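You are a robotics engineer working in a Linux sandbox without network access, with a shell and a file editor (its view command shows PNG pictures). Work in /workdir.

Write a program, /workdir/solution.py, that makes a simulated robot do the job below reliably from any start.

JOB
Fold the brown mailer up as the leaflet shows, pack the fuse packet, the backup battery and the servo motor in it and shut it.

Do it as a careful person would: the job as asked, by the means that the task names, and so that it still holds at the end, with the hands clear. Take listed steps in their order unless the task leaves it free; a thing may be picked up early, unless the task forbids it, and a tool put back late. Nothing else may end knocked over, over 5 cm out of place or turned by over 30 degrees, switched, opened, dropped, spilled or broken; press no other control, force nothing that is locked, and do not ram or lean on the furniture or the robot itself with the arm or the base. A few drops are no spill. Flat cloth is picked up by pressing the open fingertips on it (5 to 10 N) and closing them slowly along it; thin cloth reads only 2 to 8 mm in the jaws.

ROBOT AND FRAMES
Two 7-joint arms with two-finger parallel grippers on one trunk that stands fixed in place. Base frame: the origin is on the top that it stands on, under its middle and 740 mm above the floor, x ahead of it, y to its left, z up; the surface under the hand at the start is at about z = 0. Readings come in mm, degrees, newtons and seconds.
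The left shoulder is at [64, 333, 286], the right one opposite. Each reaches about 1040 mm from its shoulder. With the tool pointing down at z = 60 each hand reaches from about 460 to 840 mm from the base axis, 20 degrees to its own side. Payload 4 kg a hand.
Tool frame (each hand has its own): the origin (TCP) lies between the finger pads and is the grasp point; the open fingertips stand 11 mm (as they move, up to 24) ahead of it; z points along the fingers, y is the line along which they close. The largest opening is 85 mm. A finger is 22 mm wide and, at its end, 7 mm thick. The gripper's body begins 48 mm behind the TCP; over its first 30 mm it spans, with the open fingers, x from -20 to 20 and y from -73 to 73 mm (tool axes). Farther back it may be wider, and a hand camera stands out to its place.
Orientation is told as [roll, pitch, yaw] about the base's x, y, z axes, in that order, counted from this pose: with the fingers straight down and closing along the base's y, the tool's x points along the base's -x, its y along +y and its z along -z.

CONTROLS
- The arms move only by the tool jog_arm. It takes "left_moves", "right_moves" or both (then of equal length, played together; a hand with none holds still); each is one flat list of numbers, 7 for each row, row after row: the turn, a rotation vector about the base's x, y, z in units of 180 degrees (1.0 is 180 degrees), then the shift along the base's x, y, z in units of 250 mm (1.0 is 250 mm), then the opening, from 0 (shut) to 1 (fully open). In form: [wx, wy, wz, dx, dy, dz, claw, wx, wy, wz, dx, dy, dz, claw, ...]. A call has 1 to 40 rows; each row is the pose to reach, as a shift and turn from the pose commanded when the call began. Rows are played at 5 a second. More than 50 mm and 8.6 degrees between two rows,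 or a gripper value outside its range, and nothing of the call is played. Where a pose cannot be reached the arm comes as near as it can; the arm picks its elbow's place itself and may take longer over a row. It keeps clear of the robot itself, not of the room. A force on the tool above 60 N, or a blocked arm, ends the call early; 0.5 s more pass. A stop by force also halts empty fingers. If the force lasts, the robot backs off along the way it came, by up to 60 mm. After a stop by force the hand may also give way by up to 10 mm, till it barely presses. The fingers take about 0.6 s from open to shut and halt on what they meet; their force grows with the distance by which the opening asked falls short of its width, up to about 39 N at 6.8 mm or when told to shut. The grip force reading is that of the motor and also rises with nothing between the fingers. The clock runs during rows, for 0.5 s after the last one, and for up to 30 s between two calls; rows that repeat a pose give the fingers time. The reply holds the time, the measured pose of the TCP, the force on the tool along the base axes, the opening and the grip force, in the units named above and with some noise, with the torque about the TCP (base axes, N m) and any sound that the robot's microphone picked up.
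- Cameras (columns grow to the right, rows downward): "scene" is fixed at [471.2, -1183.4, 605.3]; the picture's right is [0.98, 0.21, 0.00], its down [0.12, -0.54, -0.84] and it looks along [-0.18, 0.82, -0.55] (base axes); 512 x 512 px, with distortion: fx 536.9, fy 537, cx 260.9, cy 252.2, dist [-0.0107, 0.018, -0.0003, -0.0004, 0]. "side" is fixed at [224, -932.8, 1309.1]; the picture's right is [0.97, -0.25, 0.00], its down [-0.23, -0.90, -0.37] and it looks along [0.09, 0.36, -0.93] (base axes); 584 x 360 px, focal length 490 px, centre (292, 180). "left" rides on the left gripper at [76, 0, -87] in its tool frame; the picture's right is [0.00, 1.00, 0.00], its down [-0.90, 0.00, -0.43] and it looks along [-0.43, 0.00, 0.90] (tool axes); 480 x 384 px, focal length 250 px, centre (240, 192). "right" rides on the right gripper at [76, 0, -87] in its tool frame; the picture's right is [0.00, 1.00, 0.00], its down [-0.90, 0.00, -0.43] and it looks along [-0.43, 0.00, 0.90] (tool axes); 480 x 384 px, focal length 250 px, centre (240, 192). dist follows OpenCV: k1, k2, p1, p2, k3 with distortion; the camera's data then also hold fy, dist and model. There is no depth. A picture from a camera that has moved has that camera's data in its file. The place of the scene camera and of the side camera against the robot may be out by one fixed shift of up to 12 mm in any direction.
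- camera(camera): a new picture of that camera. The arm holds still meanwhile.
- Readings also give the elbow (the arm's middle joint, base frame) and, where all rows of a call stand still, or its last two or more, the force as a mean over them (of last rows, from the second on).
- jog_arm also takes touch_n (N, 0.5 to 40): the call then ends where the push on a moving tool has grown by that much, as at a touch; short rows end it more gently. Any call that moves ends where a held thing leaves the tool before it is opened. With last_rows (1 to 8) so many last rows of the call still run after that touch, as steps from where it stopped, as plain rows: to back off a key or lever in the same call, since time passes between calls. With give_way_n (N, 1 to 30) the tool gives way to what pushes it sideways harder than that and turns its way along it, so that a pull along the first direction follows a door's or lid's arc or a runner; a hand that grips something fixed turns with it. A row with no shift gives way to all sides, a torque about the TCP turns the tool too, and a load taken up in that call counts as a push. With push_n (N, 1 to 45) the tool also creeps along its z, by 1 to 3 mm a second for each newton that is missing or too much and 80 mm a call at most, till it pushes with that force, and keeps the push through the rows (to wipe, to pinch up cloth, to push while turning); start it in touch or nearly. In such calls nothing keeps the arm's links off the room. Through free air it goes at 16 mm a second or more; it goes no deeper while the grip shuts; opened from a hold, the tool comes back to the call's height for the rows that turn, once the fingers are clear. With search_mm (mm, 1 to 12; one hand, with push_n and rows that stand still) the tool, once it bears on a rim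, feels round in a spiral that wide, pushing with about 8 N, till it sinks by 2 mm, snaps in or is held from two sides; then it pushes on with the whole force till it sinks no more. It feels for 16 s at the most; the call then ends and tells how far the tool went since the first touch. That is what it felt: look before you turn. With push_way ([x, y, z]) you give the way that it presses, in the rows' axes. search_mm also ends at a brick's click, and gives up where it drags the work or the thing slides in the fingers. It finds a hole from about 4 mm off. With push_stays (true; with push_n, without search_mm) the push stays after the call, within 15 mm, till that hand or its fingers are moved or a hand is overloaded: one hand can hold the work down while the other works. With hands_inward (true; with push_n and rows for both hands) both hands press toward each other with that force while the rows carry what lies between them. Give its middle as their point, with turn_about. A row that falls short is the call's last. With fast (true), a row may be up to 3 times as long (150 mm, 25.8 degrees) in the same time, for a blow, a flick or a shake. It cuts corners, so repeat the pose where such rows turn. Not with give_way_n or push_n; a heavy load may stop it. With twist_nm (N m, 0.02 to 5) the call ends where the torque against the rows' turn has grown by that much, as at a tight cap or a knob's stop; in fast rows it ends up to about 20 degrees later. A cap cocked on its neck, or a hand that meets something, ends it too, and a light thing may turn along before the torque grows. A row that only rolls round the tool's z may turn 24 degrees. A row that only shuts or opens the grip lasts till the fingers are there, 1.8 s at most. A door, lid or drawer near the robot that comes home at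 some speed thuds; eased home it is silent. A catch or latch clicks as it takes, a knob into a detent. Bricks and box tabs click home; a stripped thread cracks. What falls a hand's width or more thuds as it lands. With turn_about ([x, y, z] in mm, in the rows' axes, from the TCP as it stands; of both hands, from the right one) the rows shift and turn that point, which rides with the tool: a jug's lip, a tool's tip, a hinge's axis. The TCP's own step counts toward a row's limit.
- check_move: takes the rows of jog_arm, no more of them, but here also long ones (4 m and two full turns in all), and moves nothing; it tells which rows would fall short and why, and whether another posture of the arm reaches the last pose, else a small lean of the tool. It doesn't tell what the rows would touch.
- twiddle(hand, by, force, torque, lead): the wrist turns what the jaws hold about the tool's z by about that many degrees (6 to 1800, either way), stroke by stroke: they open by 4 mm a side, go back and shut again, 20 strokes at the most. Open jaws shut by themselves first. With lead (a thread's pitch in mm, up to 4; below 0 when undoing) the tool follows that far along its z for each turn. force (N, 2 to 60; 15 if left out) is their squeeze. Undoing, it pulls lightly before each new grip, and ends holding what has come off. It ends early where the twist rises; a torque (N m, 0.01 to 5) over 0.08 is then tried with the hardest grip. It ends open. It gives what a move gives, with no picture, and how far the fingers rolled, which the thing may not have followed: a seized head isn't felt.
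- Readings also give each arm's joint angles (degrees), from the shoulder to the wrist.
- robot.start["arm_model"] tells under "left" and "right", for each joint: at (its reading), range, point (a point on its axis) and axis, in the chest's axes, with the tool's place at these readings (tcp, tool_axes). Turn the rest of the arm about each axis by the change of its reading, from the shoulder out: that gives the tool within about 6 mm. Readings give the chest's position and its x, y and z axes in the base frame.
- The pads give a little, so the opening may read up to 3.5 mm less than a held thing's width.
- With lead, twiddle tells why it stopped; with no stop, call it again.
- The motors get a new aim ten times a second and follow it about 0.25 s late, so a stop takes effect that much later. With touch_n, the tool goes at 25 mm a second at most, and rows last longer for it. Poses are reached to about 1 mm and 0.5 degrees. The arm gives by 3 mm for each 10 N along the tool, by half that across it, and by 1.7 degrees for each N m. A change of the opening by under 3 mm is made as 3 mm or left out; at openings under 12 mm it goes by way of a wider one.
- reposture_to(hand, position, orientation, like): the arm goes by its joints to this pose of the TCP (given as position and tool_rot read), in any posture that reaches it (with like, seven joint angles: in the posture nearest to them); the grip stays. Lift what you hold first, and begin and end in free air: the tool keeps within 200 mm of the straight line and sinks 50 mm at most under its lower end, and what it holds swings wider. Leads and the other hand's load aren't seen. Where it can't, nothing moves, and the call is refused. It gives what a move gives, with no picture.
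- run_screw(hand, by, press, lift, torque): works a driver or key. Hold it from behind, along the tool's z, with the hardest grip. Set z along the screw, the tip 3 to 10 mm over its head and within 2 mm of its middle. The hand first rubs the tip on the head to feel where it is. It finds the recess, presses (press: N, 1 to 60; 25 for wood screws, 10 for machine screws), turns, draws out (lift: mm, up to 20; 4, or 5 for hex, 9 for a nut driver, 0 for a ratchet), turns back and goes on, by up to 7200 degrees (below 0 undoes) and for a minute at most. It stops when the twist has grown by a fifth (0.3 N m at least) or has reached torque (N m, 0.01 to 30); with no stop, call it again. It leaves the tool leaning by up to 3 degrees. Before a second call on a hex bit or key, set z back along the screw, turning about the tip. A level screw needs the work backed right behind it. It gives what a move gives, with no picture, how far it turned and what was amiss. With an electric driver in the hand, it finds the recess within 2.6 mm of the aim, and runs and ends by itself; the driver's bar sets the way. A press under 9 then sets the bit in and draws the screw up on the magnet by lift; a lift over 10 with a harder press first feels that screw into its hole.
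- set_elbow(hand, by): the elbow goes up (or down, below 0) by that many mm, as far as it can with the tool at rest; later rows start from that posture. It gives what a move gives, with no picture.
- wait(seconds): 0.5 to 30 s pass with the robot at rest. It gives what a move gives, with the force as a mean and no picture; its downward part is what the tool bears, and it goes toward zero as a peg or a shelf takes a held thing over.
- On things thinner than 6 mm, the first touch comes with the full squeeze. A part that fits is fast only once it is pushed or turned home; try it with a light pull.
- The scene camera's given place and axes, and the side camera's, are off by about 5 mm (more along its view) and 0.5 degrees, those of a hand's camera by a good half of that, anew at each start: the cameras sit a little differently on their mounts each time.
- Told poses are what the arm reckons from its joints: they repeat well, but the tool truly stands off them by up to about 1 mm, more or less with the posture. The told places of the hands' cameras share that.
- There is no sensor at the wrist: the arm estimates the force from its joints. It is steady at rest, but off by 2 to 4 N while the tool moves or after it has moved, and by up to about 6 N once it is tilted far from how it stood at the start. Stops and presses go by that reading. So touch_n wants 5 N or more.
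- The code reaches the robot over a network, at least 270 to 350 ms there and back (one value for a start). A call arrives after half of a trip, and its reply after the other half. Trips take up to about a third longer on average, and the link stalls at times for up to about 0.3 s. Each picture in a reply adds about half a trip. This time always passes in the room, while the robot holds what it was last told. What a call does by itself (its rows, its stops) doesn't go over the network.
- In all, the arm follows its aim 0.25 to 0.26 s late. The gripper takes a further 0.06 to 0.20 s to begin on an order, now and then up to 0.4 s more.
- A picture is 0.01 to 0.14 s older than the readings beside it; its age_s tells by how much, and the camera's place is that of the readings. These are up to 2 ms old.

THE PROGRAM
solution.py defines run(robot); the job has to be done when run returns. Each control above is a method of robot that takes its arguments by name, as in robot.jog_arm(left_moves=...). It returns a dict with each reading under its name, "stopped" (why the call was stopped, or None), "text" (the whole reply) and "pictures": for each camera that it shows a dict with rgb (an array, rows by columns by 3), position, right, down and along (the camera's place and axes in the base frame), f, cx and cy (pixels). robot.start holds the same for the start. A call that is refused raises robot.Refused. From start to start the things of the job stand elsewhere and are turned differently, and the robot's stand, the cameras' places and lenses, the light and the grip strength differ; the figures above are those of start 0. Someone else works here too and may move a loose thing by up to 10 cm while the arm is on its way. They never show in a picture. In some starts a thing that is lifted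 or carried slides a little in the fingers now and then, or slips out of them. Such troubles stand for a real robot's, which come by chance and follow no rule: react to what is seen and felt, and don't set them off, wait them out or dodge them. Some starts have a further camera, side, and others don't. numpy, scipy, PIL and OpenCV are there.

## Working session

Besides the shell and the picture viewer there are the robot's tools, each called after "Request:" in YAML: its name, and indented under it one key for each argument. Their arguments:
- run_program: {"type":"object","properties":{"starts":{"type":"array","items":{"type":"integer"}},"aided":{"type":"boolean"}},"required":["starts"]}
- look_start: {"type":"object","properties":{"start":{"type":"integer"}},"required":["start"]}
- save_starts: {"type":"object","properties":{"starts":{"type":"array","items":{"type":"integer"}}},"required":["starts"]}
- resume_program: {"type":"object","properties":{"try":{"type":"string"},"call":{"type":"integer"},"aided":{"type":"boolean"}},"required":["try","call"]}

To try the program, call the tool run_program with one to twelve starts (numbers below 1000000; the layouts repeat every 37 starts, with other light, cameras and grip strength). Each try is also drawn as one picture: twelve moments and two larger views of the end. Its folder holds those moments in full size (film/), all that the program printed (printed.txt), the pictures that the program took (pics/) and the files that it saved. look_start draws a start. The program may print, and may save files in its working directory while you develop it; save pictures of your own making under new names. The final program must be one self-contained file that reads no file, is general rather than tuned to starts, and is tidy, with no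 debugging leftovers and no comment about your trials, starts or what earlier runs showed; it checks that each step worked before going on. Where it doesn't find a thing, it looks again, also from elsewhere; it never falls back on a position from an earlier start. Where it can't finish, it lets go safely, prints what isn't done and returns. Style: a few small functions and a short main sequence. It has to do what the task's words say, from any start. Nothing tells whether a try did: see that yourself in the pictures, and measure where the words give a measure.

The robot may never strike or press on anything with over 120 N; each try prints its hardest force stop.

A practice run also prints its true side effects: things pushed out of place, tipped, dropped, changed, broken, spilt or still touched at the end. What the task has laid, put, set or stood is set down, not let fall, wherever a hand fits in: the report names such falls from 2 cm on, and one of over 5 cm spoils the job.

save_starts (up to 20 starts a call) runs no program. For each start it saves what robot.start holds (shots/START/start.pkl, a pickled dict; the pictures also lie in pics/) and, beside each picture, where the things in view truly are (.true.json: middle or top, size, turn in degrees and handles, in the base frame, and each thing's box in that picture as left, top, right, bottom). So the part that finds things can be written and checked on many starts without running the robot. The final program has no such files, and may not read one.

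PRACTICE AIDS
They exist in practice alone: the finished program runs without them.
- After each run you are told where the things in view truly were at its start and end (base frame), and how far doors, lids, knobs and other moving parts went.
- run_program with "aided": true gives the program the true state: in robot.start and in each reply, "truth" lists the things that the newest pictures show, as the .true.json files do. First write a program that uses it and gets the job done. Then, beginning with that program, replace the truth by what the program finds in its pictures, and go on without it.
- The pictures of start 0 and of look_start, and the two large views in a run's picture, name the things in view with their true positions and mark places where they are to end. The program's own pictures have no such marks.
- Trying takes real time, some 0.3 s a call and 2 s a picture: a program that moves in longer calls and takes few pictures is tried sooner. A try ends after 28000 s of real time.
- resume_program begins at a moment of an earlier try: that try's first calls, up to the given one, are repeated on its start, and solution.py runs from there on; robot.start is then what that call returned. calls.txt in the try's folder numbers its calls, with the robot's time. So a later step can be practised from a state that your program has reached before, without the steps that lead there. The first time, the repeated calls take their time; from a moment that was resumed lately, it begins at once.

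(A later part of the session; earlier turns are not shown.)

```bash
cd /workdir && for d in runs/07[3-8]_start51; do echo $d; grep -E " wing err|confirm" $d/log.txt | sed -E 's/(LBE|RBE|LFE|RFE|LIW|RIW|LOW|ROW|LWT|RWT)=[0-9]+ ?//g' | cut -c1-170; done; grep -A3 "jaws(170, 40, -5), jaws(170, -28" runs/07[4-8]_start51/solution.py | cut -c1-190
```

```text
runs/074_start51
#249 t580 wing err[-11.4   6.3   9.6] tilt 2  | front=91 RLW=80 | r [ 64  55 115] F[15  1 -1] gap 24.0 J3 25
#253 t586 confirm err[ 2.9 -1.5 -0.4] tilt 1 margin=2054.13 | back=91 front=90 lid=4 RLW=44
#268 t632 confirm err[ 2.3 -0.   0.4] margin=1207.96 | lid=2 RLW=44 tuck=67
#278 t655 wing err[ 2.6  0.1 -0.1]  | front=90 LLW=168 tuck=67 | l [-58  57 112] F[ 0 -1  1] gap 10.0 J3 19
#282 t661 confirm err[ 2.6  0.1 -0.1] margin=1758.51 | back=90 front=90 LLW=95 RLW=44 
runs/077_start51
runs/078_start51
runs/074_start51/solution.py:        arms.fly(hand, jaws(170, 40, -5), jaws(170, -28, -73), jaws(133, -28, -73))
runs/074_start51/solution.py-        arms.go(hand, jaws(132, -5, -50), jaws(129, 15, -30), jaws(116, 32, -18), jaws(94, 38, -12), step=15)
runs/074_start51/solution.py-        arms.go(hand, jaws(76, 33, -7), jaws(63, 19, -3), step=10)
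runs/074_start51/solution.py-        arms.go(hand, jaws(58, 8, -1.5), step=5, rest=15)
--
runs/077_start51/solution.py:        arms.fly(hand, jaws(170, 40, -5), jaws(170, -28, -73), jaws(133, -28, -73))
runs/077_start51/solution.py-        arms.go(hand, jaws(132, -5, -50), jaws(129, 15, -30), jaws(116, 32, -18), jaws(94, 38, -12), step=15)
runs/077_start51/solution.py-        arms.go(hand, jaws(76, 33, -7), jaws(63, 19, -3), step=10)
runs/077_start51/solution.py-        arms.go(hand, jaws(58, 8, -1.5), step=5, rest=15)
--
runs/077_start51/solution.py:    arms.fly(hand, jaws(170, 40, -5), jaws(170, -28, -73), jaws(133, -28, -73))
runs/077_start51/solution.py-    robot.camera(camera='scene'); arms.wait(.5)
runs/077_start51/solution.py-    note(arms, 'start', box, hand=hand)
runs/077_start51/solution.py-    for p in [(132, -5, -50), (129, 15, -30), (122.5, 23.5, -24), (116, 32, -18), (109, 34, -16), (101, 36, -14), (94, 38, -12), (85, 35.5, -9.5), (76, 33, -7)]:
--
runs/078_start51/solution.py:        arms.fly(hand, jaws(170, 40, -5), jaws(170, -28, -73), jaws(133, -28, -73))
runs/078_start51/solution.py-        arms.go(hand, jaws(132, -5, -50), jaws(129, 15, -30), jaws(116, 32, -18), jaws(94, 38, -12), step=15)
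runs/078_start51/solution.py-        arms.go(hand, jaws(76, 33, -7), jaws(63, 19, -3), step=10)
runs/078_start51/solution.py-        arms.go(hand, jaws(58, 8, -1.5), step=5, rest=15)
--
runs/078_start51/solution.py:    arms.fly(hand, jaws(170, 40, -5), jaws(170, -28, -73), jaws(133, -28, -73))
runs/078_start51/solution.py-    robot.camera(camera='scene'); arms.wait(.5)
runs/078_start51/solution.py-    note(arms, 'start', box, hand=hand)
runs/078_start51/solution.py-    for p in [(132,-5,-50), (131,20,-32), (129,31,-25), (127,42,-18), (120,46,-15), (112,50,-13), (104,47,-12), (95,44,-12), (85, 38, -9.5), (76, 33, -7), (63,19
```

```bash
cd /workdir && ls && cat build.sh && cat core.py
```

```text
allfake.out
allfake.py
build.sh
cal.py
cal2.py
cal3.py
cal4.py
cal5.py
core.py
crop.py
dev.py
e1.py
e2.py
e3.py
e4.py
ed.py
fake.py
fing.py
fn.sh
geo.py
lay.py
lg.sh
lib.py
mont.py
old
ov.py
pics
post.py
res.py
runs
seq.py
seq1.py
seq2.py
seq3.py
shots
sight.py
sm.sh
solution.py
start0
steps.py
t1.py
t2.py
t3.py
t4.py
t5.py
t6.py
t7.py
tab.py
tf2.init
tf2.py
tryfake.py
v
vis.py
vt.py
vt2.py
x1.py
x2.py
x3.py
#!/bin/bash
# build.sh dev|final [extra.py]
if [ "$1" = final ]; then cat core.py sight.py steps.py | grep -v '# dev$' > solution.py; else cat core.py sight.py steps.py dev.py $2 > solution.py; fi
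python3 -c "import ast;ast.parse(open('solution.py').read())"
"""Folds the mailer up, packs the three spares in it and shuts it."""
import re
from contextlib import contextmanager, suppress

import cv2
import numpy as np
from scipy.ndimage import distance_transform_edt
from scipy.spatial.transform import Rotation

BASES = {'left': np.array([60., 330.]), 'right': np.array([60., -330.])}
TOOL_DOWN = np.diag([-1., 1., -1.])
FRONT, BACK, RIGHTWARD = -90, 90, 0     # where a hand's camera stands out, in the mailer's frame


class Unfinished(Exception):
    """A step could not be done."""


def spin(degrees):
    c, s = np.cos(np.radians(degrees)), np.sin(np.radians(degrees))
    return np.array([[c, -s], [s, c]])


def polar(radius, degrees):
    return radius * spin(degrees)[:, 0]


def unit(vector):
    return np.divide(vector, np.linalg.norm(vector))


def wrap(degrees, span=360):
    return (degrees + span / 2) % span - span / 2


class Frame:
    """A place and a turn on the table. The mailer's u runs along it, its v toward the lid."""

    def __init__(self, x, y, yaw):
        self.xy, self.yaw = np.array([x, y], float), float(yaw)

    def world(self, points):
        points = np.array(points, float)
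        points[..., :2] = points[..., :2] @ spin(self.yaw).T + self.xy
        return points

    def local(self, points):
        points = np.array(points, float)
        points[..., :2] = (points[..., :2] - self.xy) @ spin(self.yaw)
        return points

    def way(self, u, v):
        return spin(self.yaw) @ [u, v]

    def pose(self, at, lean=(0, 0), camera=FRONT, claw=0., spot=(0, 0)):
        """A hand's pose: fingertips, lean of the wrist, heading of the camera, opening, and
        the spot at the fingertips, along the tool's x and y, that is meant."""
        return np.r_[self.world(at), self.way(*lean), self.yaw + camera, claw, spot]


def shifted(pose, way=(0, 0), up=0):
    return pose + np.r_[way, up, np.zeros(6)]


def raised(pose, by):
    return shifted(pose, up=by)


def at_least(pose, z):
    return raised(pose, max(0, z - pose[2]))


def with_claw(pose, claw):
    return np.r_[pose[:6], claw, pose[7:]]


def finger_reach(claw):
    return 24 - 13 * claw ** 2.2


def tool_of(pose):
    """The TCP's position and axes for a pose."""
    lean = Rotation.from_rotvec(np.radians([-pose[4], pose[3], 0]))
    axes = (lean * Rotation.from_euler('z', pose[5] - 180, degrees=True)).as_matrix() @ TOOL_DOWN
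    return pose[:3] - axes @ [*pose[7:], finger_reach(pose[6])], axes


def pose_of(tips, axes, fingers):
    up = -axes[:, 2]
    lean = up[:2] / max(np.hypot(*up[:2]), 1e-9) * np.degrees(np.arccos(min(up[2], 1.)))
    upright = Rotation.from_rotvec(np.radians([lean[1], -lean[0], 0])).apply(axes[:, 0])
    return np.r_[tips, lean, np.degrees(np.arctan2(upright[1], upright[0])), fingers]


def swung(pose, hinge, way, degrees):
    """The pose turned about a level hinge."""
    turn = Rotation.from_rotvec(np.radians(degrees) * np.r_[way, 0])
    return pose_of(hinge + turn.apply(pose[:3] - hinge), turn.as_matrix() @ tool_of(pose)[1], pose[6:])


class Arms:
    """Moves both hands through poses and keeps the newest readings."""

    def __init__(self, robot):
        self.robot, self.reply = robot, robot.start
        self.aim = {hand: self.measured(hand, [min(1., self.gap(hand) / 85), 0, 0]) for hand in BASES}
        self.mounts = {hand: np.zeros(7) for hand in BASES}
        self.clicks = 0

    def read(self, reply):
        self.reply = reply
        self.clicks += reply['text'].count('click')

    def gap(self, hand):
        return self.reply[hand + '_finger_gap']

    def measured(self, hand, fingers=None):
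        claw, *spot = fingers or self.aim[hand][6:]
        turn = Rotation.from_euler('xyz', self.reply[hand + '_tool_rot'], degrees=True)
        axes = turn.as_matrix() @ TOOL_DOWN
        tips = self.reply[hand + '_position'] + axes @ [*spot, finger_reach(claw)]
        return self.unwound(hand, pose_of(tips, axes, [claw, *spot]))

    @staticmethod
    def unwound(hand, pose):
        """The same pose, counted so that the wrist never turns through its stop on the way there."""
        way = pose[:2] + 5 * pose[3:5] - BASES[hand]
        away = np.degrees(np.arctan2(way[1], way[0]))
        return np.r_[pose[:5], away + wrap(pose[5] - away), pose[6:]]

    def rows(self, paths, step, turn):
        rows = {hand: [self.aim[hand]] for hand in paths}
        for i in range(max(map(len, paths.values()))):
            legs = {hand: (rows[hand][-1], self.unwound(hand, path[min(i, len(path) - 1)]))
                    for hand, path in paths.items()}
            count = 1
            for a, b in legs.values():
                swing = np.hypot(np.linalg.norm(b[3:5] - a[3:5]), b[5] - a[5]) * 1.1
                shift = np.linalg.norm(b[:3] - a[:3]) + np.linalg.norm(b[7:] - a[7:]) + .3 * swing
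                count = max(count, int(np.ceil(shift / step)), int(np.ceil(swing / turn)))
            for hand, (a, b) in legs.items():
                rows[hand] += list(np.linspace(a, b, count + 1)[1:])
        return {hand: poses[1:] for hand, poses in rows.items()}

    def play(self, rows, **options):
        moves = {}
        for hand, poses in rows.items():
            place, axes = tool_of(self.aim[hand])
            moves[hand + '_moves'] = flat = []
            for pose in poses:
                p, a = tool_of(pose)
                row = np.r_[Rotation.from_matrix(a @ axes.T).as_rotvec() / np.pi, (p - place) / 250]
                flat += [float(x) for x in row] + [float(np.clip(pose[6], 0, 1))]
            self.aim[hand] = pose
        self.read(self.robot.jog_arm(**moves, **options))
        stopped = self.reply['stopped'] or ('out of reach' if 'out of reach' in self.reply['text'] else None)
        for hand in rows:
            if stopped or 'push_n' in options:
                self.aim[hand] = self.measured(hand)
        return stopped

    def move(self, paths, step=40., turn=8., rest=0, loaded=False, **options):
        """Plays the hands' paths together. Tells whether a touch, or a load that slipped out, ended the move.
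        Card that comes off the fingers doesn't end it."""
        rows = {hand: poses + poses[-1:] * rest for hand, poses in self.rows(paths, step, turn).items()}
        while all(rows.values()):
            stopped = self.play({hand: poses[:40] for hand, poses in rows.items()}, **options)
            emptied = 'left the tool' in self.reply['text']
            if not stopped:
                rows = {hand: poses[40:] for hand, poses in rows.items()}
            elif emptied and not loaded:
                row = int(re.search(r'stopped in row (\d+)', self.reply['text'])[1])
                rows = self.rows({hand: poses[row - 1:] for hand, poses in rows.items()}, step, turn)
            elif emptied or 'touch_n' in options:
                return True
            else:
                raise Unfinished(f'a hand was held up ({stopped})')
        return False

    def go(self, hand, *path, **options):
        return self.move({hand: path}, **options)

    def travel(self, paths, **options):
        """A move that ends in free air; what the arms then read is taken as their place."""
        self.move(paths, **options)
        for hand in paths:
            self.aim[hand] = self.measured(hand)

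    def fly(self, hand, *path, **options):
        self.travel({hand: path}, **options)

    def touch(self, hand):
        """Goes down until the fingertips bear on something, and tells whether they do."""
        return self.go(hand, raised(self.aim[hand], -26), touch_n=6, step=3.5)

    def level(self, hand):
        """Sets the fingertips on the bench, or level with it beyond its edge, and tells their height."""
        self.touch(hand)
        if self.aim[hand][2] < -1:
            self.fly(hand, at_least(self.aim[hand], 0))
        return self.aim[hand][2]

    def pin(self, hand, force=27, brace=(0, 0)):
        """Presses down on what is under the fingertips until this hand moves again.
        The arm's give is allowed for, so that the fingers drag only as hard as brace asks."""
        if not self.touch(hand):
            raise Unfinished('the fingers met nothing to bear on')
        along = tool_of(self.aim[hand])[1][:, 2]
        give = 1.2 * np.eye(3) - .6 * np.outer(along, along)
        aside = (give @ [*brace, -force])[:2]
        self.go(hand, shifted(self.aim[hand], aside, -force / 2), step=8, rest=5,
                push_n=force, push_stays=True, push_way=[0, 0, -1])
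        self.aim[hand] = shifted(self.aim[hand], aside, -force)

    def unpin(self, hand, *path):
        self.fly(hand, raised(self.measured(hand), 4), *path, step=25)

    def repose(self, hand, joints):
        """Brings the arm into the posture nearest to joints, with the hand where it is."""
        self.read(self.robot.reposture_to(hand=hand, position=self.reply[hand + '_position'],
                                          orientation=self.reply[hand + '_tool_rot'], like=joints))
        self.aim[hand] = self.measured(hand)

    def wait(self, seconds):
        self.read(self.robot.wait(seconds=seconds))

    def view(self, hand, *path):
        """What the hand's camera sees at the end of path."""
        self.fly(hand, *path)
        return View(self.robot.camera(camera=hand)['pictures'][hand], self.mounts[hand])
```

```bash
cd /workdir && cat sight.py
```

```text
# ---------------------------------------------------------------- the mailer's shape

SIDES = {-1: 'left', 1: 'right'}


def cut_out():
    """Each panel of the flat mailer: the panel it hangs on, the way it points from its crease,
    and its outline, which begins on that crease."""
    def whole(*half):
        return [*half, *[(-u, v) for u, v in half[::-1]]]

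    panels = {'base': (None, (0, 1), whole((98, -57.5), (98, 57.5))),
              'front': ('base', (0, -1), whole((95, -57.5), (95, -119.5))),
              'back': ('base', (0, 1), whole((95, 57.5), (95, 120.5))),
              'lid': ('back', (0, 1), whole((87, 120.5), (87, 232))),
              'tuck': ('lid', (0, 1), whole((83, 232), (83, 268), (78, 281), (65, 287)))}
    ear = np.array([(95, 60), (148, 60), (148, 100), (123, 115), (95, 117)])
    for side, name in SIDES.items():
        for part, parent, outline in (
                ('front ear', 'front', ear * [1, -1]), ('back ear', 'back', ear),
                ('wing', 'lid', [(87, 122), (107, 131), (122, 144), (134, 160), (141, 173), (141, 204), (87, 223)]),
                ('wall', 'base', [(98, -57.5), (161.3, -57.5), (161.3, 57.5), (98, 57.5)]),
                ('rim', name + ' wall', [(161.3, -57.5), (168, -55), (168, 55), (161.3, 57.5)]),
                ('inner wall', name + ' rim', [(168, -55), (229, -52), (229, 52), (168, 55)])):
            panels[f'{name} {part}'] = (parent, (side, 0), np.multiply(outline, [side, 1]))
    return {name: (parent, np.cross([*way, 0], [0, 0, 1]), np.c_[outline, np.full(len(outline), 1.5)])
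            for name, (parent, way, outline) in panels.items()}


PANELS = cut_out()


def shape(box, folds):
    """The panels' corners in the base frame, with the creases folded by so many degrees."""
    placed, corners = {None: (np.eye(3), np.zeros(3))}, []
    for name, (parent, axis, outline) in PANELS.items():
        turn, shift = placed[parent]
        fold = cv2.Rodrigues(np.radians(folds.get(name, 0.)) * axis)[0]
        turn, shift = placed[name] = turn @ fold, shift + turn @ (outline[0] - fold @ outline[0])
        corners.append(box.world(outline @ turn.T + shift))
    return corners


def edge_weights():
    """Matrices that give points along the panels' edges, and the edges' ways, from all corners."""
    count = sum(len(outline) for *_, outline in PANELS.values())
    points, ways, first = [], [], 0
    for *_, outline in PANELS.values():
        for i in range(len(outline)):
            j = (i + 1) % len(outline)
            a, b = np.eye(count)[[first + i, first + j]]
            for t in np.linspace(0, 1, int(np.linalg.norm(outline[j] - outline[i]) // 5) + 2)[1:-1]:
                points.append(a + t * (b - a))
                ways.append(b - a)
        first += len(outline)
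    return np.array(points), np.array(ways)


EDGE_POINTS, EDGE_WAYS = edge_weights()


# ---------------------------------------------------------------- seeing

OWN_FINGERS = np.array([(0, 372), (150, 278), (195, 270), (210, 212), (270, 212), (285, 270), (330, 278),
                        (480, 372), (480, 384), (0, 384)])


def ramp(x, low, high):
    return np.clip((x - low) / (high - low), 0, 1)


def sample(image, pixels):
    x, y = np.moveaxis(np.float32(pixels), -1, 0)
    return cv2.remap(np.float32(image), x, y, cv2.INTER_LINEAR)


class View:
    """A hand camera's picture, taken with shut fingers, and what in it has the colour of card."""

    def __init__(self, picture, mount):
        self.picture, self.mount = picture, mount
        rgb = cv2.GaussianBlur(np.float32(picture['rgb']), (0, 0), .6) + 2
        self.clear = cv2.fillPoly(np.ones(rgb.shape[:2], np.float32), [OWN_FINGERS], 0)
        pixels = rgb[self.clear > 0]
        self.rgb = rgb / np.median(pixels[pixels[:, 2] > np.percentile(pixels[:, 2], 70)], axis=0)
        r, g, b = np.moveaxis(np.log(self.rgb), -1, 0)
        self.card = ramp(r - b, .07, .33) * ramp(g - b, 0, .08) * ramp(r - g, -.03, .04) * ramp(r - 2 * g + b, .25, .1)
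        self.votes = (2 * self.card - 1) * self.clear * ramp(self.rgb.max(axis=2), .2, .3)

    def pixels(self, points, mount=None):
        """Where points show. The mount's error is a turn (degrees) and a shift in the camera's axes;
        its last number tells by how many pixels card looks larger than it is."""
        mount, picture = self.mount if mount is None else mount, self.picture
        seen = (points - picture['position']) @ np.c_[picture['right'], picture['down'], picture['along']]
        seen = seen @ cv2.Rodrigues(np.radians(mount[:3]))[0] + mount[3:6]
        return seen[..., :2] / np.maximum(seen[..., 2:], 20) * picture['f'] + [picture['cx'] - .5, picture['cy'] - .5]

    def plan(self, image, xy, half, z=0, step=1.):
        """The image as seen from straight above, round xy; rows run along y and columns along x."""
        x, y = np.meshgrid(*[middle + np.arange(-half, half + step / 2, step) for middle in xy])
        return sample(image, self.pixels(np.dstack([x, y, np.full_like(x, z)])))

    def covered(self, corners):
        mask = np.zeros(self.card.shape, np.uint8)
        for panel in corners:
            cv2.fillPoly(mask, [np.int32(self.pixels(panel) * 16)], 1, shift=4)
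        return mask

    def outline(self, corners, reach):
        """For the edge points on the mailer's outline: their numbers, outward normals, the card's edge
        nearest to them along those, and how plain that edge is."""
        points, ways = (weights @ np.vstack(corners) for weights in (EDGE_POINTS, EDGE_WAYS))
        at = self.pixels(points)
        normals = (self.pixels(points + .01 * ways) - at) @ spin(90)
        normals /= np.linalg.norm(normals, axis=1)[:, None] + 1e-9
        inside = sample(self.covered(corners), at[:, None] + [[-2.5], [2.5]] * normals[:, None]) @ [1, -1]
        normals *= np.sign(inside)[:, None]
        offsets = np.arange(-reach - 2, reach + 2.1, .5)
        rays = at[:, None] + offsets[:, None] * normals[:, None]
        card = sample(self.card, rays)
        drops = card[:, :-8] - card[:, 8:]
        best = np.argmax(drops - .01 * abs(offsets[4:-4]), axis=1)
        near = np.take_along_axis(card, best[:, None] + np.arange(9), axis=1)
        plain = near[:, 0] - near[:, -1]
        edge = offsets[best] + np.clip((near - near[:, -1:]).sum(axis=1) / np.maximum(plain, .1) - .5, 0, 8) / 2
        keep = np.flatnonzero((abs(inside) > .9) & (sample(abs(self.votes) + 4 * self.card * (1 - self.card)
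                                                           * self.clear, rays)[:, len(offsets) // 2 + 4:].min(axis=1) > .3))
        return keep, normals[keep], (at + edge[:, None] * normals)[keep], plain[keep]


def search(view, box, folds, turns):
    """The place near box, turned by one of turns, where the mailer's silhouette covers most card."""
    eye, best = view.picture['position'], (-np.inf, box)
    aside = np.mgrid[-520:521:4, -520:521:4].T + box.xy - eye[:2]
    votes = view.plan(view.votes, box.xy, 520, step=4) * np.float32(1 + (aside ** 2).sum(axis=2) / eye[2] ** 2) ** -1.5
    for turn in turns:
        frame = Frame(*box.xy, box.yaw + turn)
        silhouette = np.zeros((171, 171), np.float32)
        for panel in shape(frame, folds):
            shadow = eye[:2] + (panel[:, :2] - eye[:2]) / np.maximum(1 - panel[:, 2:] / eye[2], .4)
            cv2.fillPoly(silhouette, [np.int32((shadow - box.xy + 340) * 4)], 1, shift=4)
        _, score, _, at = cv2.minMaxLoc(cv2.matchTemplate(votes, silhouette, cv2.TM_CCORR))
        best = max(best, (score, Frame(*(box.xy + np.multiply(at, 4) - 180), frame.yaw)), key=lambda x: x[0])
    return best[1]


def cover(view, box, folds):
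    """How well the mailer's silhouette covers the card in a view, and nothing else."""
    return (view.votes * view.covered(shape(box, folds))).sum()


def looks_folded(view, box, crease, sprung):
    """Whether a crease looks more as it is expected to than as if it had sprung back to that fold."""
    return cover(view, box, box.folds) > cover(view, box, {**box.folds, crease: sprung})


def scan(view, box, folds, crease):
    """The fold of a crease, near what is expected or short of it, at which the silhouette covers most card."""
    expected = folds.get(crease, 0)
    return expected + max(range(-min(105, int(expected) + 21), 36, 3),
                          key=lambda change: cover(view, box, {**folds, crease: expected + change}) - 3 * abs(change))


def fit(views, box, folds, creases=(), mount=False):
    """Lays the mailer's outline on the card's edges in the views. Gives its place, its folds with the named
    creases measured, and the share of the outline that matches. Creases that are neither flat nor held square
    may give meanwhile. With mount, the camera's seat is measured too."""
    def unpack(x, names):
        return Frame(*x[:3]), {**folds, **dict(zip(names, x[10:]))}

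    def misfit(x):
        points = EDGE_POINTS @ np.vstack(shape(*unpack(x, loose)))
        return np.concatenate([((view.pixels(points[numbers], x[3:10]) - edges) * normals).sum(axis=1) + x[9]
                               for view, (numbers, normals, edges, _) in zip(views, found)])

    loose = [*creases, *[name for name in folds if name not in creases and folds[name] not in (0, 90)]]
    x = start = np.r_[box.xy, box.yaw, views[0].mount, [folds.get(name, 0.) for name in loose]]
    leeway = np.r_[30, 30, 10, np.array([.1, .1, .1, 1, 1, 1, .2]) * (1 if mount else 1e-3), np.full(len(loose), 10)]
    for reach in (10, 6, 4, 3):
        found = [view.outline(shape(*unpack(x, loose)), reach) for view in views]
        plain = np.concatenate([edges[3] for edges in found]) > .45
        for _ in range(4):
            errors = misfit(x)
            slopes = np.column_stack([(misfit(x + .01 * e) - errors) * 100 for e in np.eye(len(x))])
            weighted = slopes.T * plain / (1 + (errors * 4 / reach) ** 2)
            x = x - np.linalg.solve(weighted @ slopes + np.diag(leeway ** -2.),
                                    weighted @ errors + (x - start) / leeway ** 2)
        if mount:
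            views[0].mount[:] = x[3:10]
    return *unpack(x, creases), np.sum(plain & (abs(misfit(x)) < 1.5)) / max(len(plain), 100)


def find_snag(view, box, xy, half=150):
    """Where a coloured cloth that lies partly on the flat mailer, within half of xy, can be held beside it."""
    shades = np.log(view.rgb)
    coloured = (np.ptp(shades, axis=2) > .35) * (view.card < .1) * view.clear * (view.rgb.max(axis=2) > .15)
    cloth, card = (view.plan(mask, xy, half, z=3) > .5 for mask in (coloured, view.covered(shape(box, {}))))
    overlap = np.argwhere(cloth & card)
    spots = np.argwhere((distance_transform_edt(cloth) > 9) & (distance_transform_edt(~card) > 22))
    if len(overlap) > 100 and len(spots):
        return xy - half + min(spots, key=lambda spot: np.linalg.norm(spot - overlap.mean(axis=0)))[::-1]


# What the top of each thing looks like round the spot where it is gripped, as patches: colour, weight,
# size and middle. The servo is gripped beside its shaft.
LOOKS = {'fuse packet': [('red', 2, (62, 13), (0, 11.5)), ('red', -1, (74, 25), (0, 11.5)),
                         ('dark', 1.6, (29, 9), (0, -12)), ('dark', -.8, (58, 9), (0, -12)),
                         ('card', -.5, (58, 20), (0, -7))],
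         'backup battery': [('green', 1.5, (52, 33), (0, 0)), ('green', -2, (41, 19), (0, 0)),
                            ('green', -.5, (64, 45), (0, 0))],
         'servo motor': [('blue', 2, (31, 23), (-9, -5)), ('blue', -1, (45, 37), (-9, -5)),
                         ('black', .6, (36, 9), (-9, 12.5)), ('black', -.6, (36, 9), (-9, -22.5))]}
CORNERS = np.array([(-.5, -.5), (.5, -.5), (.5, .5), (-.5, .5)])


def find_thing(view, name, xy, half=130, top=17):
    """How well a thing's top shows within half of xy, from 0 to 1, and where, with u along its length."""
    step = half / 130
    r, g, b = np.moveaxis(np.log(view.rgb), -1, 0)
    colours = {'red': ramp(r - 2 * g + b, .06, .22) * ramp(r - b, 0, .1), 'green': ramp(g - np.maximum(r, b), .05, .25),
               'blue': ramp(b - r, .25, .6) * ramp(b - g, .1, .25), 'dark': ramp(g, -.1, -.7),
               'black': ramp(b, -.6, -1), 'card': view.card}
    seen = view.clear * ramp(view.rgb.max(axis=2), .08, .14)
    plans = {colour: view.plan(colours[colour] * seen, xy, half, top, step) for colour, *_ in LOOKS[name]}
    size, best = int(42 / step), (0, None)
    for yaw in range(0, 360, 3):
        grid = Frame(0, 0, yaw).local(np.mgrid[-size:size + 1, -size:size + 1].T * step)
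        patterns = dict.fromkeys(plans, 0)
        for colour, weight, extent, middle in LOOKS[name]:
            inside = ramp(abs(grid - middle) - np.divide(extent, 2), step / 2, -step / 2).prod(axis=2)
            patterns[colour] = patterns[colour] + weight * np.float32(inside)
        match = sum(cv2.matchTemplate(plans[colour], patterns[colour], cv2.TM_CCORR) for colour in plans)
        _, score, _, at = cv2.minMaxLoc(match / sum(p[p > 0].sum() for p in patterns.values()))
        if score > best[0]:
            best = score, Frame(*(xy + (np.add(at, size)) * step - half), yaw)
    return best
```

```bash
cd /workdir && sed -n 1,420p steps.py
```

```text
# ---------------------------------------------------------------- finding the work

BENCH = Frame(0, 0, -45)                # u runs along the bench's front edge, v toward the leaflet
RESTS = {'left': BENCH.pose((170, 90, 280), (-10, 0), RIGHTWARD), 'right': BENCH.pose((620, -90, 300), camera=RIGHTWARD)}
LOOKOUTS = [BENCH.pose((620, -90, 330), (0, -15), BACK), BENCH.pose((600, -70, 170), camera=RIGHTWARD),
            BENCH.pose((560, -30, 330), (0, 15), FRONT)]
READY_JOINTS = {'left': [76, 8, 0, 100, 6, 64, -33], 'right': [-30, 7, 0, 96, 0, 77, -15]}
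# Where the mailer is put so that both hands can reach what is to be folded next.
FOR_BACK, FOR_SIDES, FOR_LID = Frame(272, -456, -70), Frame(385, -335, -55), Frame(412, -298, -50)
CLUTTER = 265                           # the bench's u up to which the mailer might catch on other things
STRIP = 800                             # the bench's u of the strip that the folding leaves free


class Mailer(Frame):
    """Where the mailer lies, and how far its creases are folded."""

    def __init__(self, place):
        super().__init__(*place.xy, place.yaw)
        self.folds = {}

    def put(self, place):
        self.xy, self.yaw = place.xy, place.yaw

    def nudge(self, u, v):
        self.xy = self.world([u, v])

    def off(self, place):
        """About how far its ends are from where they would be at place."""
        return np.linalg.norm(place.xy - self.xy) + 2 * abs(wrap(place.yaw - self.yaw))


def get_ready(arms):
    """Brings both arms to rest, in the posture that the steps begin from."""
    with suppress(Unfinished):          # a wrist that has flipped over may fall a little short
        arms.travel({hand: [at_least(arms.aim[hand], 280), pose] for hand, pose in RESTS.items()})
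    for hand, joints in READY_JOINTS.items():
        arms.repose(hand, joints)


def survey(arms):
    """Finds the flat mailer, and measures by it how the right camera sits on its mount."""
    for attempt in range(3):
        arms.mounts['right'][:] = 0
        views = [arms.view('right', raised(pose, 25 * attempt)) for pose in LOOKOUTS]
        guess = search(views[-1], Frame(*BENCH.world([480, -70]), 0), {}, range(0, 360, 5))
        place, _, share = fit(views, guess, {}, mount=True)
        note(arms, 'survey', place, share=share, mount=arms.mounts['right'])  # dev
        if share > .7:
            return Mailer(place), views
    raise Unfinished('the flat mailer was not found')


def measure(view, box, creases, held):
    """The best fit of the mailer to a view: where it is expected, near there or, unless it is held, anywhere."""
    best = None, None, 0
    for turns in (range(-6, 7, 3), None, range(-45, 46, 3))[:2 if held else 3]:
        place, folds = search(view, box, box.folds, turns) if turns else box, dict(box.folds)
        for crease in creases:
            folds[crease] = scan(view, place, folds, crease)
        best = max(best, fit([view], place, folds, creases), key=lambda found: found[2])
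        if best[2] > .7:
            break
    return best


def inspect(arms, box, viewpoint, creases=(), hand='right', held=False):
    """Measures the named creases and, unless a hand holds it, the mailer's place, seen from viewpoint(box)."""
    for attempt in range(4):
        view = arms.view(hand, raised(viewpoint(box), 50 * (attempt % 2)))
        place, folds, share = measure(view, box, creases, held)
        note(arms, 'inspect', place, view=view, guess=box, creases=creases, share=share, **{c: folds[c] for c in creases if folds})  # dev
        if share < .5:
            continue
        moved, box.folds = box.off(place), folds
        if not held:
            box.put(place)
        if held or moved < 30:
            return view
    raise Unfinished('the mailer does not look as it should')


def confirm(arms, box, hand, viewpoint, crease, fold):
    """Tells whether a flap, seen from viewpoint, has stayed at about that fold."""
    view = arms.view(hand, viewpoint)
    box.folds[crease] = fold
    note(arms, 'confirm', box, view=view, guess=box, creases=[crease], margin=cover(view, box, box.folds) - cover(view, box, {**box.folds, crease: 0}))  # dev
    if not looks_folded(view, box, crease, 0):
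        box.folds[crease] = 0
    return box.folds[crease] > 0


def room_lean(box, u, v):
    """A lean along the mailer that keeps the right wrist off its own base."""
    base = box.local(BASES['right'])
    return np.interp(np.hypot(u - base[0], v - base[1]), [200, 290], [20, 0]) * np.sign(u - base[0])


def over_base(box):
    return box.pose((80, -10, 160), (room_lean(box, 80, -10), 0), RIGHTWARD)


def beside_lid(box):
    return box.pose((140, -30, 160), camera=RIGHTWARD)


def beside_wall(box, side):
    return box.pose((side * 180, 10, 150), (side * 15, 0), FRONT + side * 65)


def over_wing(box, side):
    return box.pose((side * 100 - 50, 10, 205), camera=RIGHTWARD)


def across_lid(box):
    return box.pose((130, 15, 225), (35, 0), RIGHTWARD)


def before_box(box):
    return box.pose((0, -45, 140), (0, -12))


def into_box(box):
    return box.pose((0, -15, 130), (0, -12))


# ---------------------------------------------------------------- holding and moving the mailer

def pinch(arms, hand, grip):
    """Shuts the jaws on a standing wall."""
    arms.go(hand, grip)
    note(arms, 'pinch', gap=arms.gap(hand))  # dev
    if not 1.5 < arms.gap(hand) < 5:
        raise Unfinished('the jaws missed the wall')


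def slide(arms, box, goal):
    """Moves the mailer over the bench by its front wall: first away from the clutter, then round to goal."""
    def grip(frame, z, claw):
        return frame.pose((65, -57.5, z), (room_lean(frame, 65, -57.5), 0), RIGHTWARD, claw)

    def on_the_way(share):
        frame = Frame(*drawn + (goal.xy - drawn) * min(1, share * max(1, abs(turn) / 60)), box.yaw + turn * share)
        short = CLUTTER - BENCH.local(np.vstack(shape(frame, box.folds)))[:, 0].min()
        return Frame(*frame.xy + BENCH.way(max(0, short), 0), frame.yaw)

    turn = wrap(goal.yaw - box.yaw)
    drawn = BENCH.world([BENCH.local(goal.xy)[0], BENCH.local(box.xy)[1]])
    way = [on_the_way(share) for share in np.linspace(0, 1, int(abs(turn) // 6) + 2)]
    arms.fly('right', grip(box, 95, .6), grip(box, 38, .6))
    pinch(arms, 'right', grip(box, 38, 0))
    arms.go('right', *[grip(frame, 38, 0) for frame in way], step=25)
    arms.go('right', grip(goal, 38, .4))
    arms.fly('right', grip(goal, 100, .4))
    box.put(goal)


def bring(arms, box, goal, viewpoint, creases=()):
    """Makes sure that the mailer lies at goal, and measures how it lies there."""
    for _ in range(3):
        inspect(arms, box, viewpoint, creases)
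        if box.off(goal) < 18:
            return
        slide(arms, box, goal)
    raise Unfinished('the mailer could not be moved')


@contextmanager
def front_held(arms, box, side, u):
    """The hand of that side holds the mailer by its front wall meanwhile."""
    hand = SIDES[side]

    def grip(z, claw):
        return box.pose((side * (u + (z - 38) * .4), -57.5, z), (side * 22, 0), RIGHTWARD, claw)

    arms.fly(hand, grip(130, .5), grip(38, .5))
    pinch(arms, hand, grip(38, 0))
    sprung, box.folds['front'] = box.folds['front'], 90
    yield
    box.folds['front'] = sprung
    arms.fly(hand, grip(38, .5), grip(38, .5), grip(130, .5), box.pose((side * 190, -40, 140), (side * 20, 0), RIGHTWARD))


# ---------------------------------------------------------------- the three things

# Each thing's length and width, the opening that takes it, and its u in the box.
THINGS = {'fuse packet': (62, 36, 50, -52), 'backup battery': (52, 33, 47, 52), 'servo motor': (54, 35, 52, 0)}


def locate(arms, name, views=()):
    """Where a thing lies: by the views, else by new ones from the lookouts."""
    for pose in (None, *LOOKOUTS[::-1], raised(LOOKOUTS[1], 160)):
        if pose is not None:
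            views = [arms.view('right', at_least(arms.aim['right'], 300), at_least(pose, 300), pose)]
        score, place = max((find_thing(view, name, BENCH.world([640, -30]), 300) for view in views),
                           key=lambda found: found[0], default=(0, None))
        note(arms, 'locate', place, name=name, score=score)  # dev
        if score > .5:
            return place
    raise Unfinished(f'the {name} was not found')


def thing_grip(place, z, gap):
    """The jaws across a thing's width, with the camera turned away from the leaflet."""
    heading = BENCH.yaw - 50 + wrap(place.yaw - BENCH.yaw + 50, 180)
    return Frame(*place.xy, heading + 90).pose((0, 0, z), (0, -12), FRONT, gap / 85)


def sight(arms, name, place):
    """Brings the right hand over a thing, and follows it if it has been moved."""
    for _ in range(5):
        view = arms.view('right', thing_grip(place, 120, 0))
        score, seen = find_thing(view, name, place.xy)
        note(arms, 'sight', seen, view=view, name=name, score=score)  # dev
        if score > .45 and np.linalg.norm(seen.xy - place.xy) < 30:
            return seen
        place = seen if score > .45 else locate(arms, name)
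    raise Unfinished(f'the {name} was not found')


def holds(arms, name):
    return abs(arms.gap('right') - THINGS[name][1]) < 7.5


def pick_up(arms, name, place):
    """Takes a thing in the right hand's jaws, and tells where it lay."""
    _, width, opening, _ = THINGS[name]
    for _ in range(4):
        place = sight(arms, name, place)
        arms.fly('right', thing_grip(place, 80, opening), thing_grip(place, 32, opening))
        if not arms.go('right', thing_grip(place, 6.5, opening), step=5, touch_n=8):
            arms.go('right', thing_grip(place, 6.5, width - 10), rest=2)
            note(arms, 'gripped', name=name, gap=arms.gap('right'))  # dev
            if holds(arms, name):
                return place
            arms.go('right', thing_grip(place, 6.5, opening), rest=1)
        arms.fly('right', thing_grip(place, 60, opening))
    raise Unfinished(f'the {name} could not be picked up')


def set_down(arms, name, way, descent):
    """Carries the held thing along way and lowers it along descent until it bears. If it meets something
    too soon it is taken back to where it lay. Tells whether it was set down where it should."""
    def carry(poses, **options):
        if holds(arms, name):
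            arms.go('right', *[with_claw(pose, (width - 10) / 85) for pose in poses], loaded=True, **options)

    width, origin = THINGS[name][1], arms.aim['right']
    carry(way)
    carry(descent, step=5, touch_n=6)
    note(arms, 'set', name=name, gap=arms.gap('right'), z=arms.aim['right'][2])  # dev
    arrived = holds(arms, name) and arms.aim['right'][2] < 30
    if not arrived:
        carry([at_least(arms.aim['right'], way[-1][2]), *way[::-1], raised(origin, 20)])
        carry([raised(origin, -6)], step=5, touch_n=6)
    free = with_claw(raised(arms.aim['right'], .5), (arms.gap('right') + 8) / 85)
    arms.go('right', free, rest=2)
    arms.fly('right', *[with_claw(pose, free[6]) for pose in descent[-2::-1] if arrived], at_least(free, 100), step=25)
    return arrived


def in_the_way(name, place):
    corners = BENCH.local(place.world(CORNERS * THINGS[name][:2]))
    return corners[:, 0].min() < STRIP - 32


def free_spot(name, places):
    """The place on the free strip that is nearest to a thing and clear of the others."""
    spots = [BENCH.world([STRIP, v]) for v in range(-205, 151, 5)]
    others = [place.xy for other, place in places.items() if other != name]
    spots = [xy for xy in spots if np.linalg.norm(others - xy, axis=1).min() >= 85]
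    return Frame(*min(spots, key=lambda xy: np.linalg.norm(xy - places[name].xy)), BENCH.yaw - 90)


def make_room(arms, views):
    """Sets the things that lie where the mailer needs room aside, and tells where all of them lie."""
    for _ in range(6):
        places = {name: locate(arms, name, views) for name in THINGS}
        strays = [name for name in THINGS if in_the_way(name, places[name])]
        if not strays:
            return places
        for name in strays:
            places[name] = place = pick_up(arms, name, places[name])
            places[name] = spot = free_spot(name, places)
            if not set_down(arms, name, [thing_grip(place, 32, 0), thing_grip(spot, 32, 0)], [thing_grip(spot, 0, 0)]):
                break
        views = [arms.view('right', LOOKOUTS[2])]
    raise Unfinished('the things could not be set aside')


def pack(arms, box, name, places):
    u = THINGS[name][3]

    def inside(z, share):
        pose = box.pose((u * share, min(0, 10 - z / 4), z), (0, -12))
        return swung(pose, pose[:3], box.way(0, 1), -16 * u / 52)

    def packed():
        score, seen = find_thing(inspect(arms, box, into_box), name, box.xy, top=20)
        note(arms, 'packed', seen, name=name, score=score)  # dev
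        return score > .4 and np.all(abs(box.local(seen.xy)) < [76, 44])

    if packed():
        return True
    places[name] = place = pick_up(arms, name, places[name])
    lift = 32 if box.local(place.xy)[0] > 200 else 90
    beside = [box.pose((170, -20, z), (0, -12)) for z in (lift, 90)]
    way = [thing_grip(place, lift, 0), *beside, inside(90, .6), inside(75, .7)]
    set_down(arms, name, way, [inside(60, .8), inside(24, 1), inside(3, 1)])
    return packed()


# ---------------------------------------------------------------- front and back wall

def drag(arms, box, spot, way):
    """Drags the flat mailer about that way, by a fingertip on that spot of its base."""
    arms.fly('right', box.pose((*spot, 12), (room_lean(box, *spot), 0), RIGHTWARD))
    arms.touch('right')
    arms.go('right', arms.aim['right'], shifted(arms.aim['right'], 1.5 * way),
            step=6, rest=2, push_n=12, push_way=[0, 0, -1])
    box.put(Frame(*box.xy + way, box.yaw))
    note(arms, 'dragged', box, way=way)  # dev
    arms.fly('right', raised(arms.aim['right'], 40))


def unsnag(arms, box):
    """If a cloth lies on the mailer, the left hand holds it while the right one draws the mailer out."""
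    def snag():
        return find_snag(arms.view('left', RESTS['left']), box, BENCH.world([170, -20]))

    spot = snag()
    note(arms, 'snag', spot=np.zeros(0) if spot is None else spot)  # dev
    if spot is None:
        return True
    hold = Frame(*spot, BENCH.yaw).pose((0, 0, 14), (0, 15), RIGHTWARD)
    inspect(arms, box, over_base)
    arms.fly('left', raised(hold, 100), hold)
    arms.pin('left', 12)
    drag(arms, box, (0, 20), BENCH.way(65, 0))
    arms.unpin('left', raised(hold, 100), RESTS['left'])
    inspect(arms, box, over_base)
    return snag() is None


def drag_clear(arms, box):
    """Drags the flat mailer along until its front ear can rise without meeting the right arm's base."""
    for _ in range(6):
        inspect(arms, box, over_base, ['front'] if box.folds else [])
        u, v = box.local(BASES['right'])
        beside = max(-119.5 - v, v + 10, 0)
        short = np.sqrt(max(70 ** 2 - beside ** 2, 0)) + 148 - abs(u)
        if beside > 70 or short < 6:
            return
        drag(arms, box, (60, 0), box.way(-np.sign(u) * (short + 3), 0))
    raise Unfinished('the mailer could not be drawn clear of the arm')


def raise_front(arms, box):
    """The left hand holds the base down. The right one lifts the wall by friction on its edge,
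    gets under it and folds it well past upright, for the card springs back."""
    drag_clear(arms, box)
    left, right, inward = unit(box.local(BASES['left'])), box.local(BASES['right']), box.way(0, 1)
    u = max((-70, -35, 35, 70), key=lambda u: 3 * min(np.hypot(u - right[0], 126 + right[1]), 290) - u * left[0])
    hold = box.pose((u + 45 * left[0], 35, 16), 35 * left, np.degrees(np.arctan2(left[1], left[0])) - 90)

    def at(out, z, lean=0):
        return box.pose((u, -57.5 - out, z), (room_lean(box, u, -126), -lean), FRONT, spot=(-11, 0))

    def arc(fold):
        return at(*polar(48, fold) + [1.5, 2], np.interp(fold, [60, 90], [0, 15]))

    arms.fly('right', at(75, 200), at(75, 60))
    arms.travel({'right': [at(75, 60), at(75, 9)], 'left': [shifted(hold, 60 * unit(hold[3:5]), 200), hold]})
    arms.pin('left', brace=-7 * inward)
    table = arms.level('right')
    if box.folds.get('front', 0) < 45:
        push = dict(push_n=17, push_way=[*inward, 0])
        arms.go('right', at(58, table), step=3, rest=5, **push)
        note(arms, 'edge', box, hand='right')  # dev
        if box.local(arms.aim['right'][:2])[1] > -105:
            raise Unfinished('the fingers missed the edge')
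        lift = [polar(62, fold) for fold in range(3, 61, 3)]
        arms.go('right', *[shifted(arms.aim['right'], inward * (62 - out), z) for out, z in lift], **push)
        note(arms, 'lifted', box, hand='right')  # dev
    else:
        arms.go('right', at(45, 30), at(25, 45), step=12)
    arms.go('right', *map(arc, (*range(80, 141, 10), 143)), step=12)
    arms.wait(10)
    note(arms, 'over', box)  # dev
    arms.fly('right', arc(115), arc(90), at(25, 55, 15), at(25, 95, 5), step=20)
    arms.unpin('left', raised(hold, 70), FOR_BACK.pose((-280, 60, 150), (-30, 0), RIGHTWARD))
    box.folds.update({'front': 84, 'left front ear': -6, 'right front ear': -6})
    inspect(arms, box, over_base, ['front'])
    return box.folds['front'] > 68


def raise_back(arms, box):
    """The left hand holds the left wall down. The right one lifts the far edge of the tuck, swings
    back wall and lid up as one, and then folds the back wall's crease well past upright."""
    def pad(out, z, lean):
        return box.pose((-40, 57.5 + out, z), (0, lean), RIGHTWARD, .6, (0, -25.5))

    def tip(out, z, lean):
        return box.pose((-20, 57.5 + out, z), (0, lean), RIGHTWARD, 0, (0, 6))

    def edge(fold):
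        radius, lean = np.interp(fold, [0, 10, 25], [225, 224, 219]), np.interp(fold, [22, 40], [8, 20])
        return pad(*polar(radius, fold) + [0, table], lean)

    def under(fold):
        lean, (out, z) = np.interp(fold, [60, 110], [25, 0]), polar(np.interp(fold, [15, 60], [224, 232]), fold)
        return pad(*[out, z] - polar(min(26, (z - table - 3) / np.cos(np.radians(lean))), 90 - lean), lean)

    def arc(fold):
        return tip(*polar(46, fold) + [1.5, 2], np.interp(fold, [110, 160], [30, 5]))

    standing = box.folds.get('back', 0) > 30
    bring(arms, box, FOR_BACK, beside_lid if standing else over_base, ['front'])
    hold, near = box.pose((-140, -15, 20), (-35, 0), RIGHTWARD), box.pose((-250, 0, 70), (-35, 0), RIGHTWARD)
```

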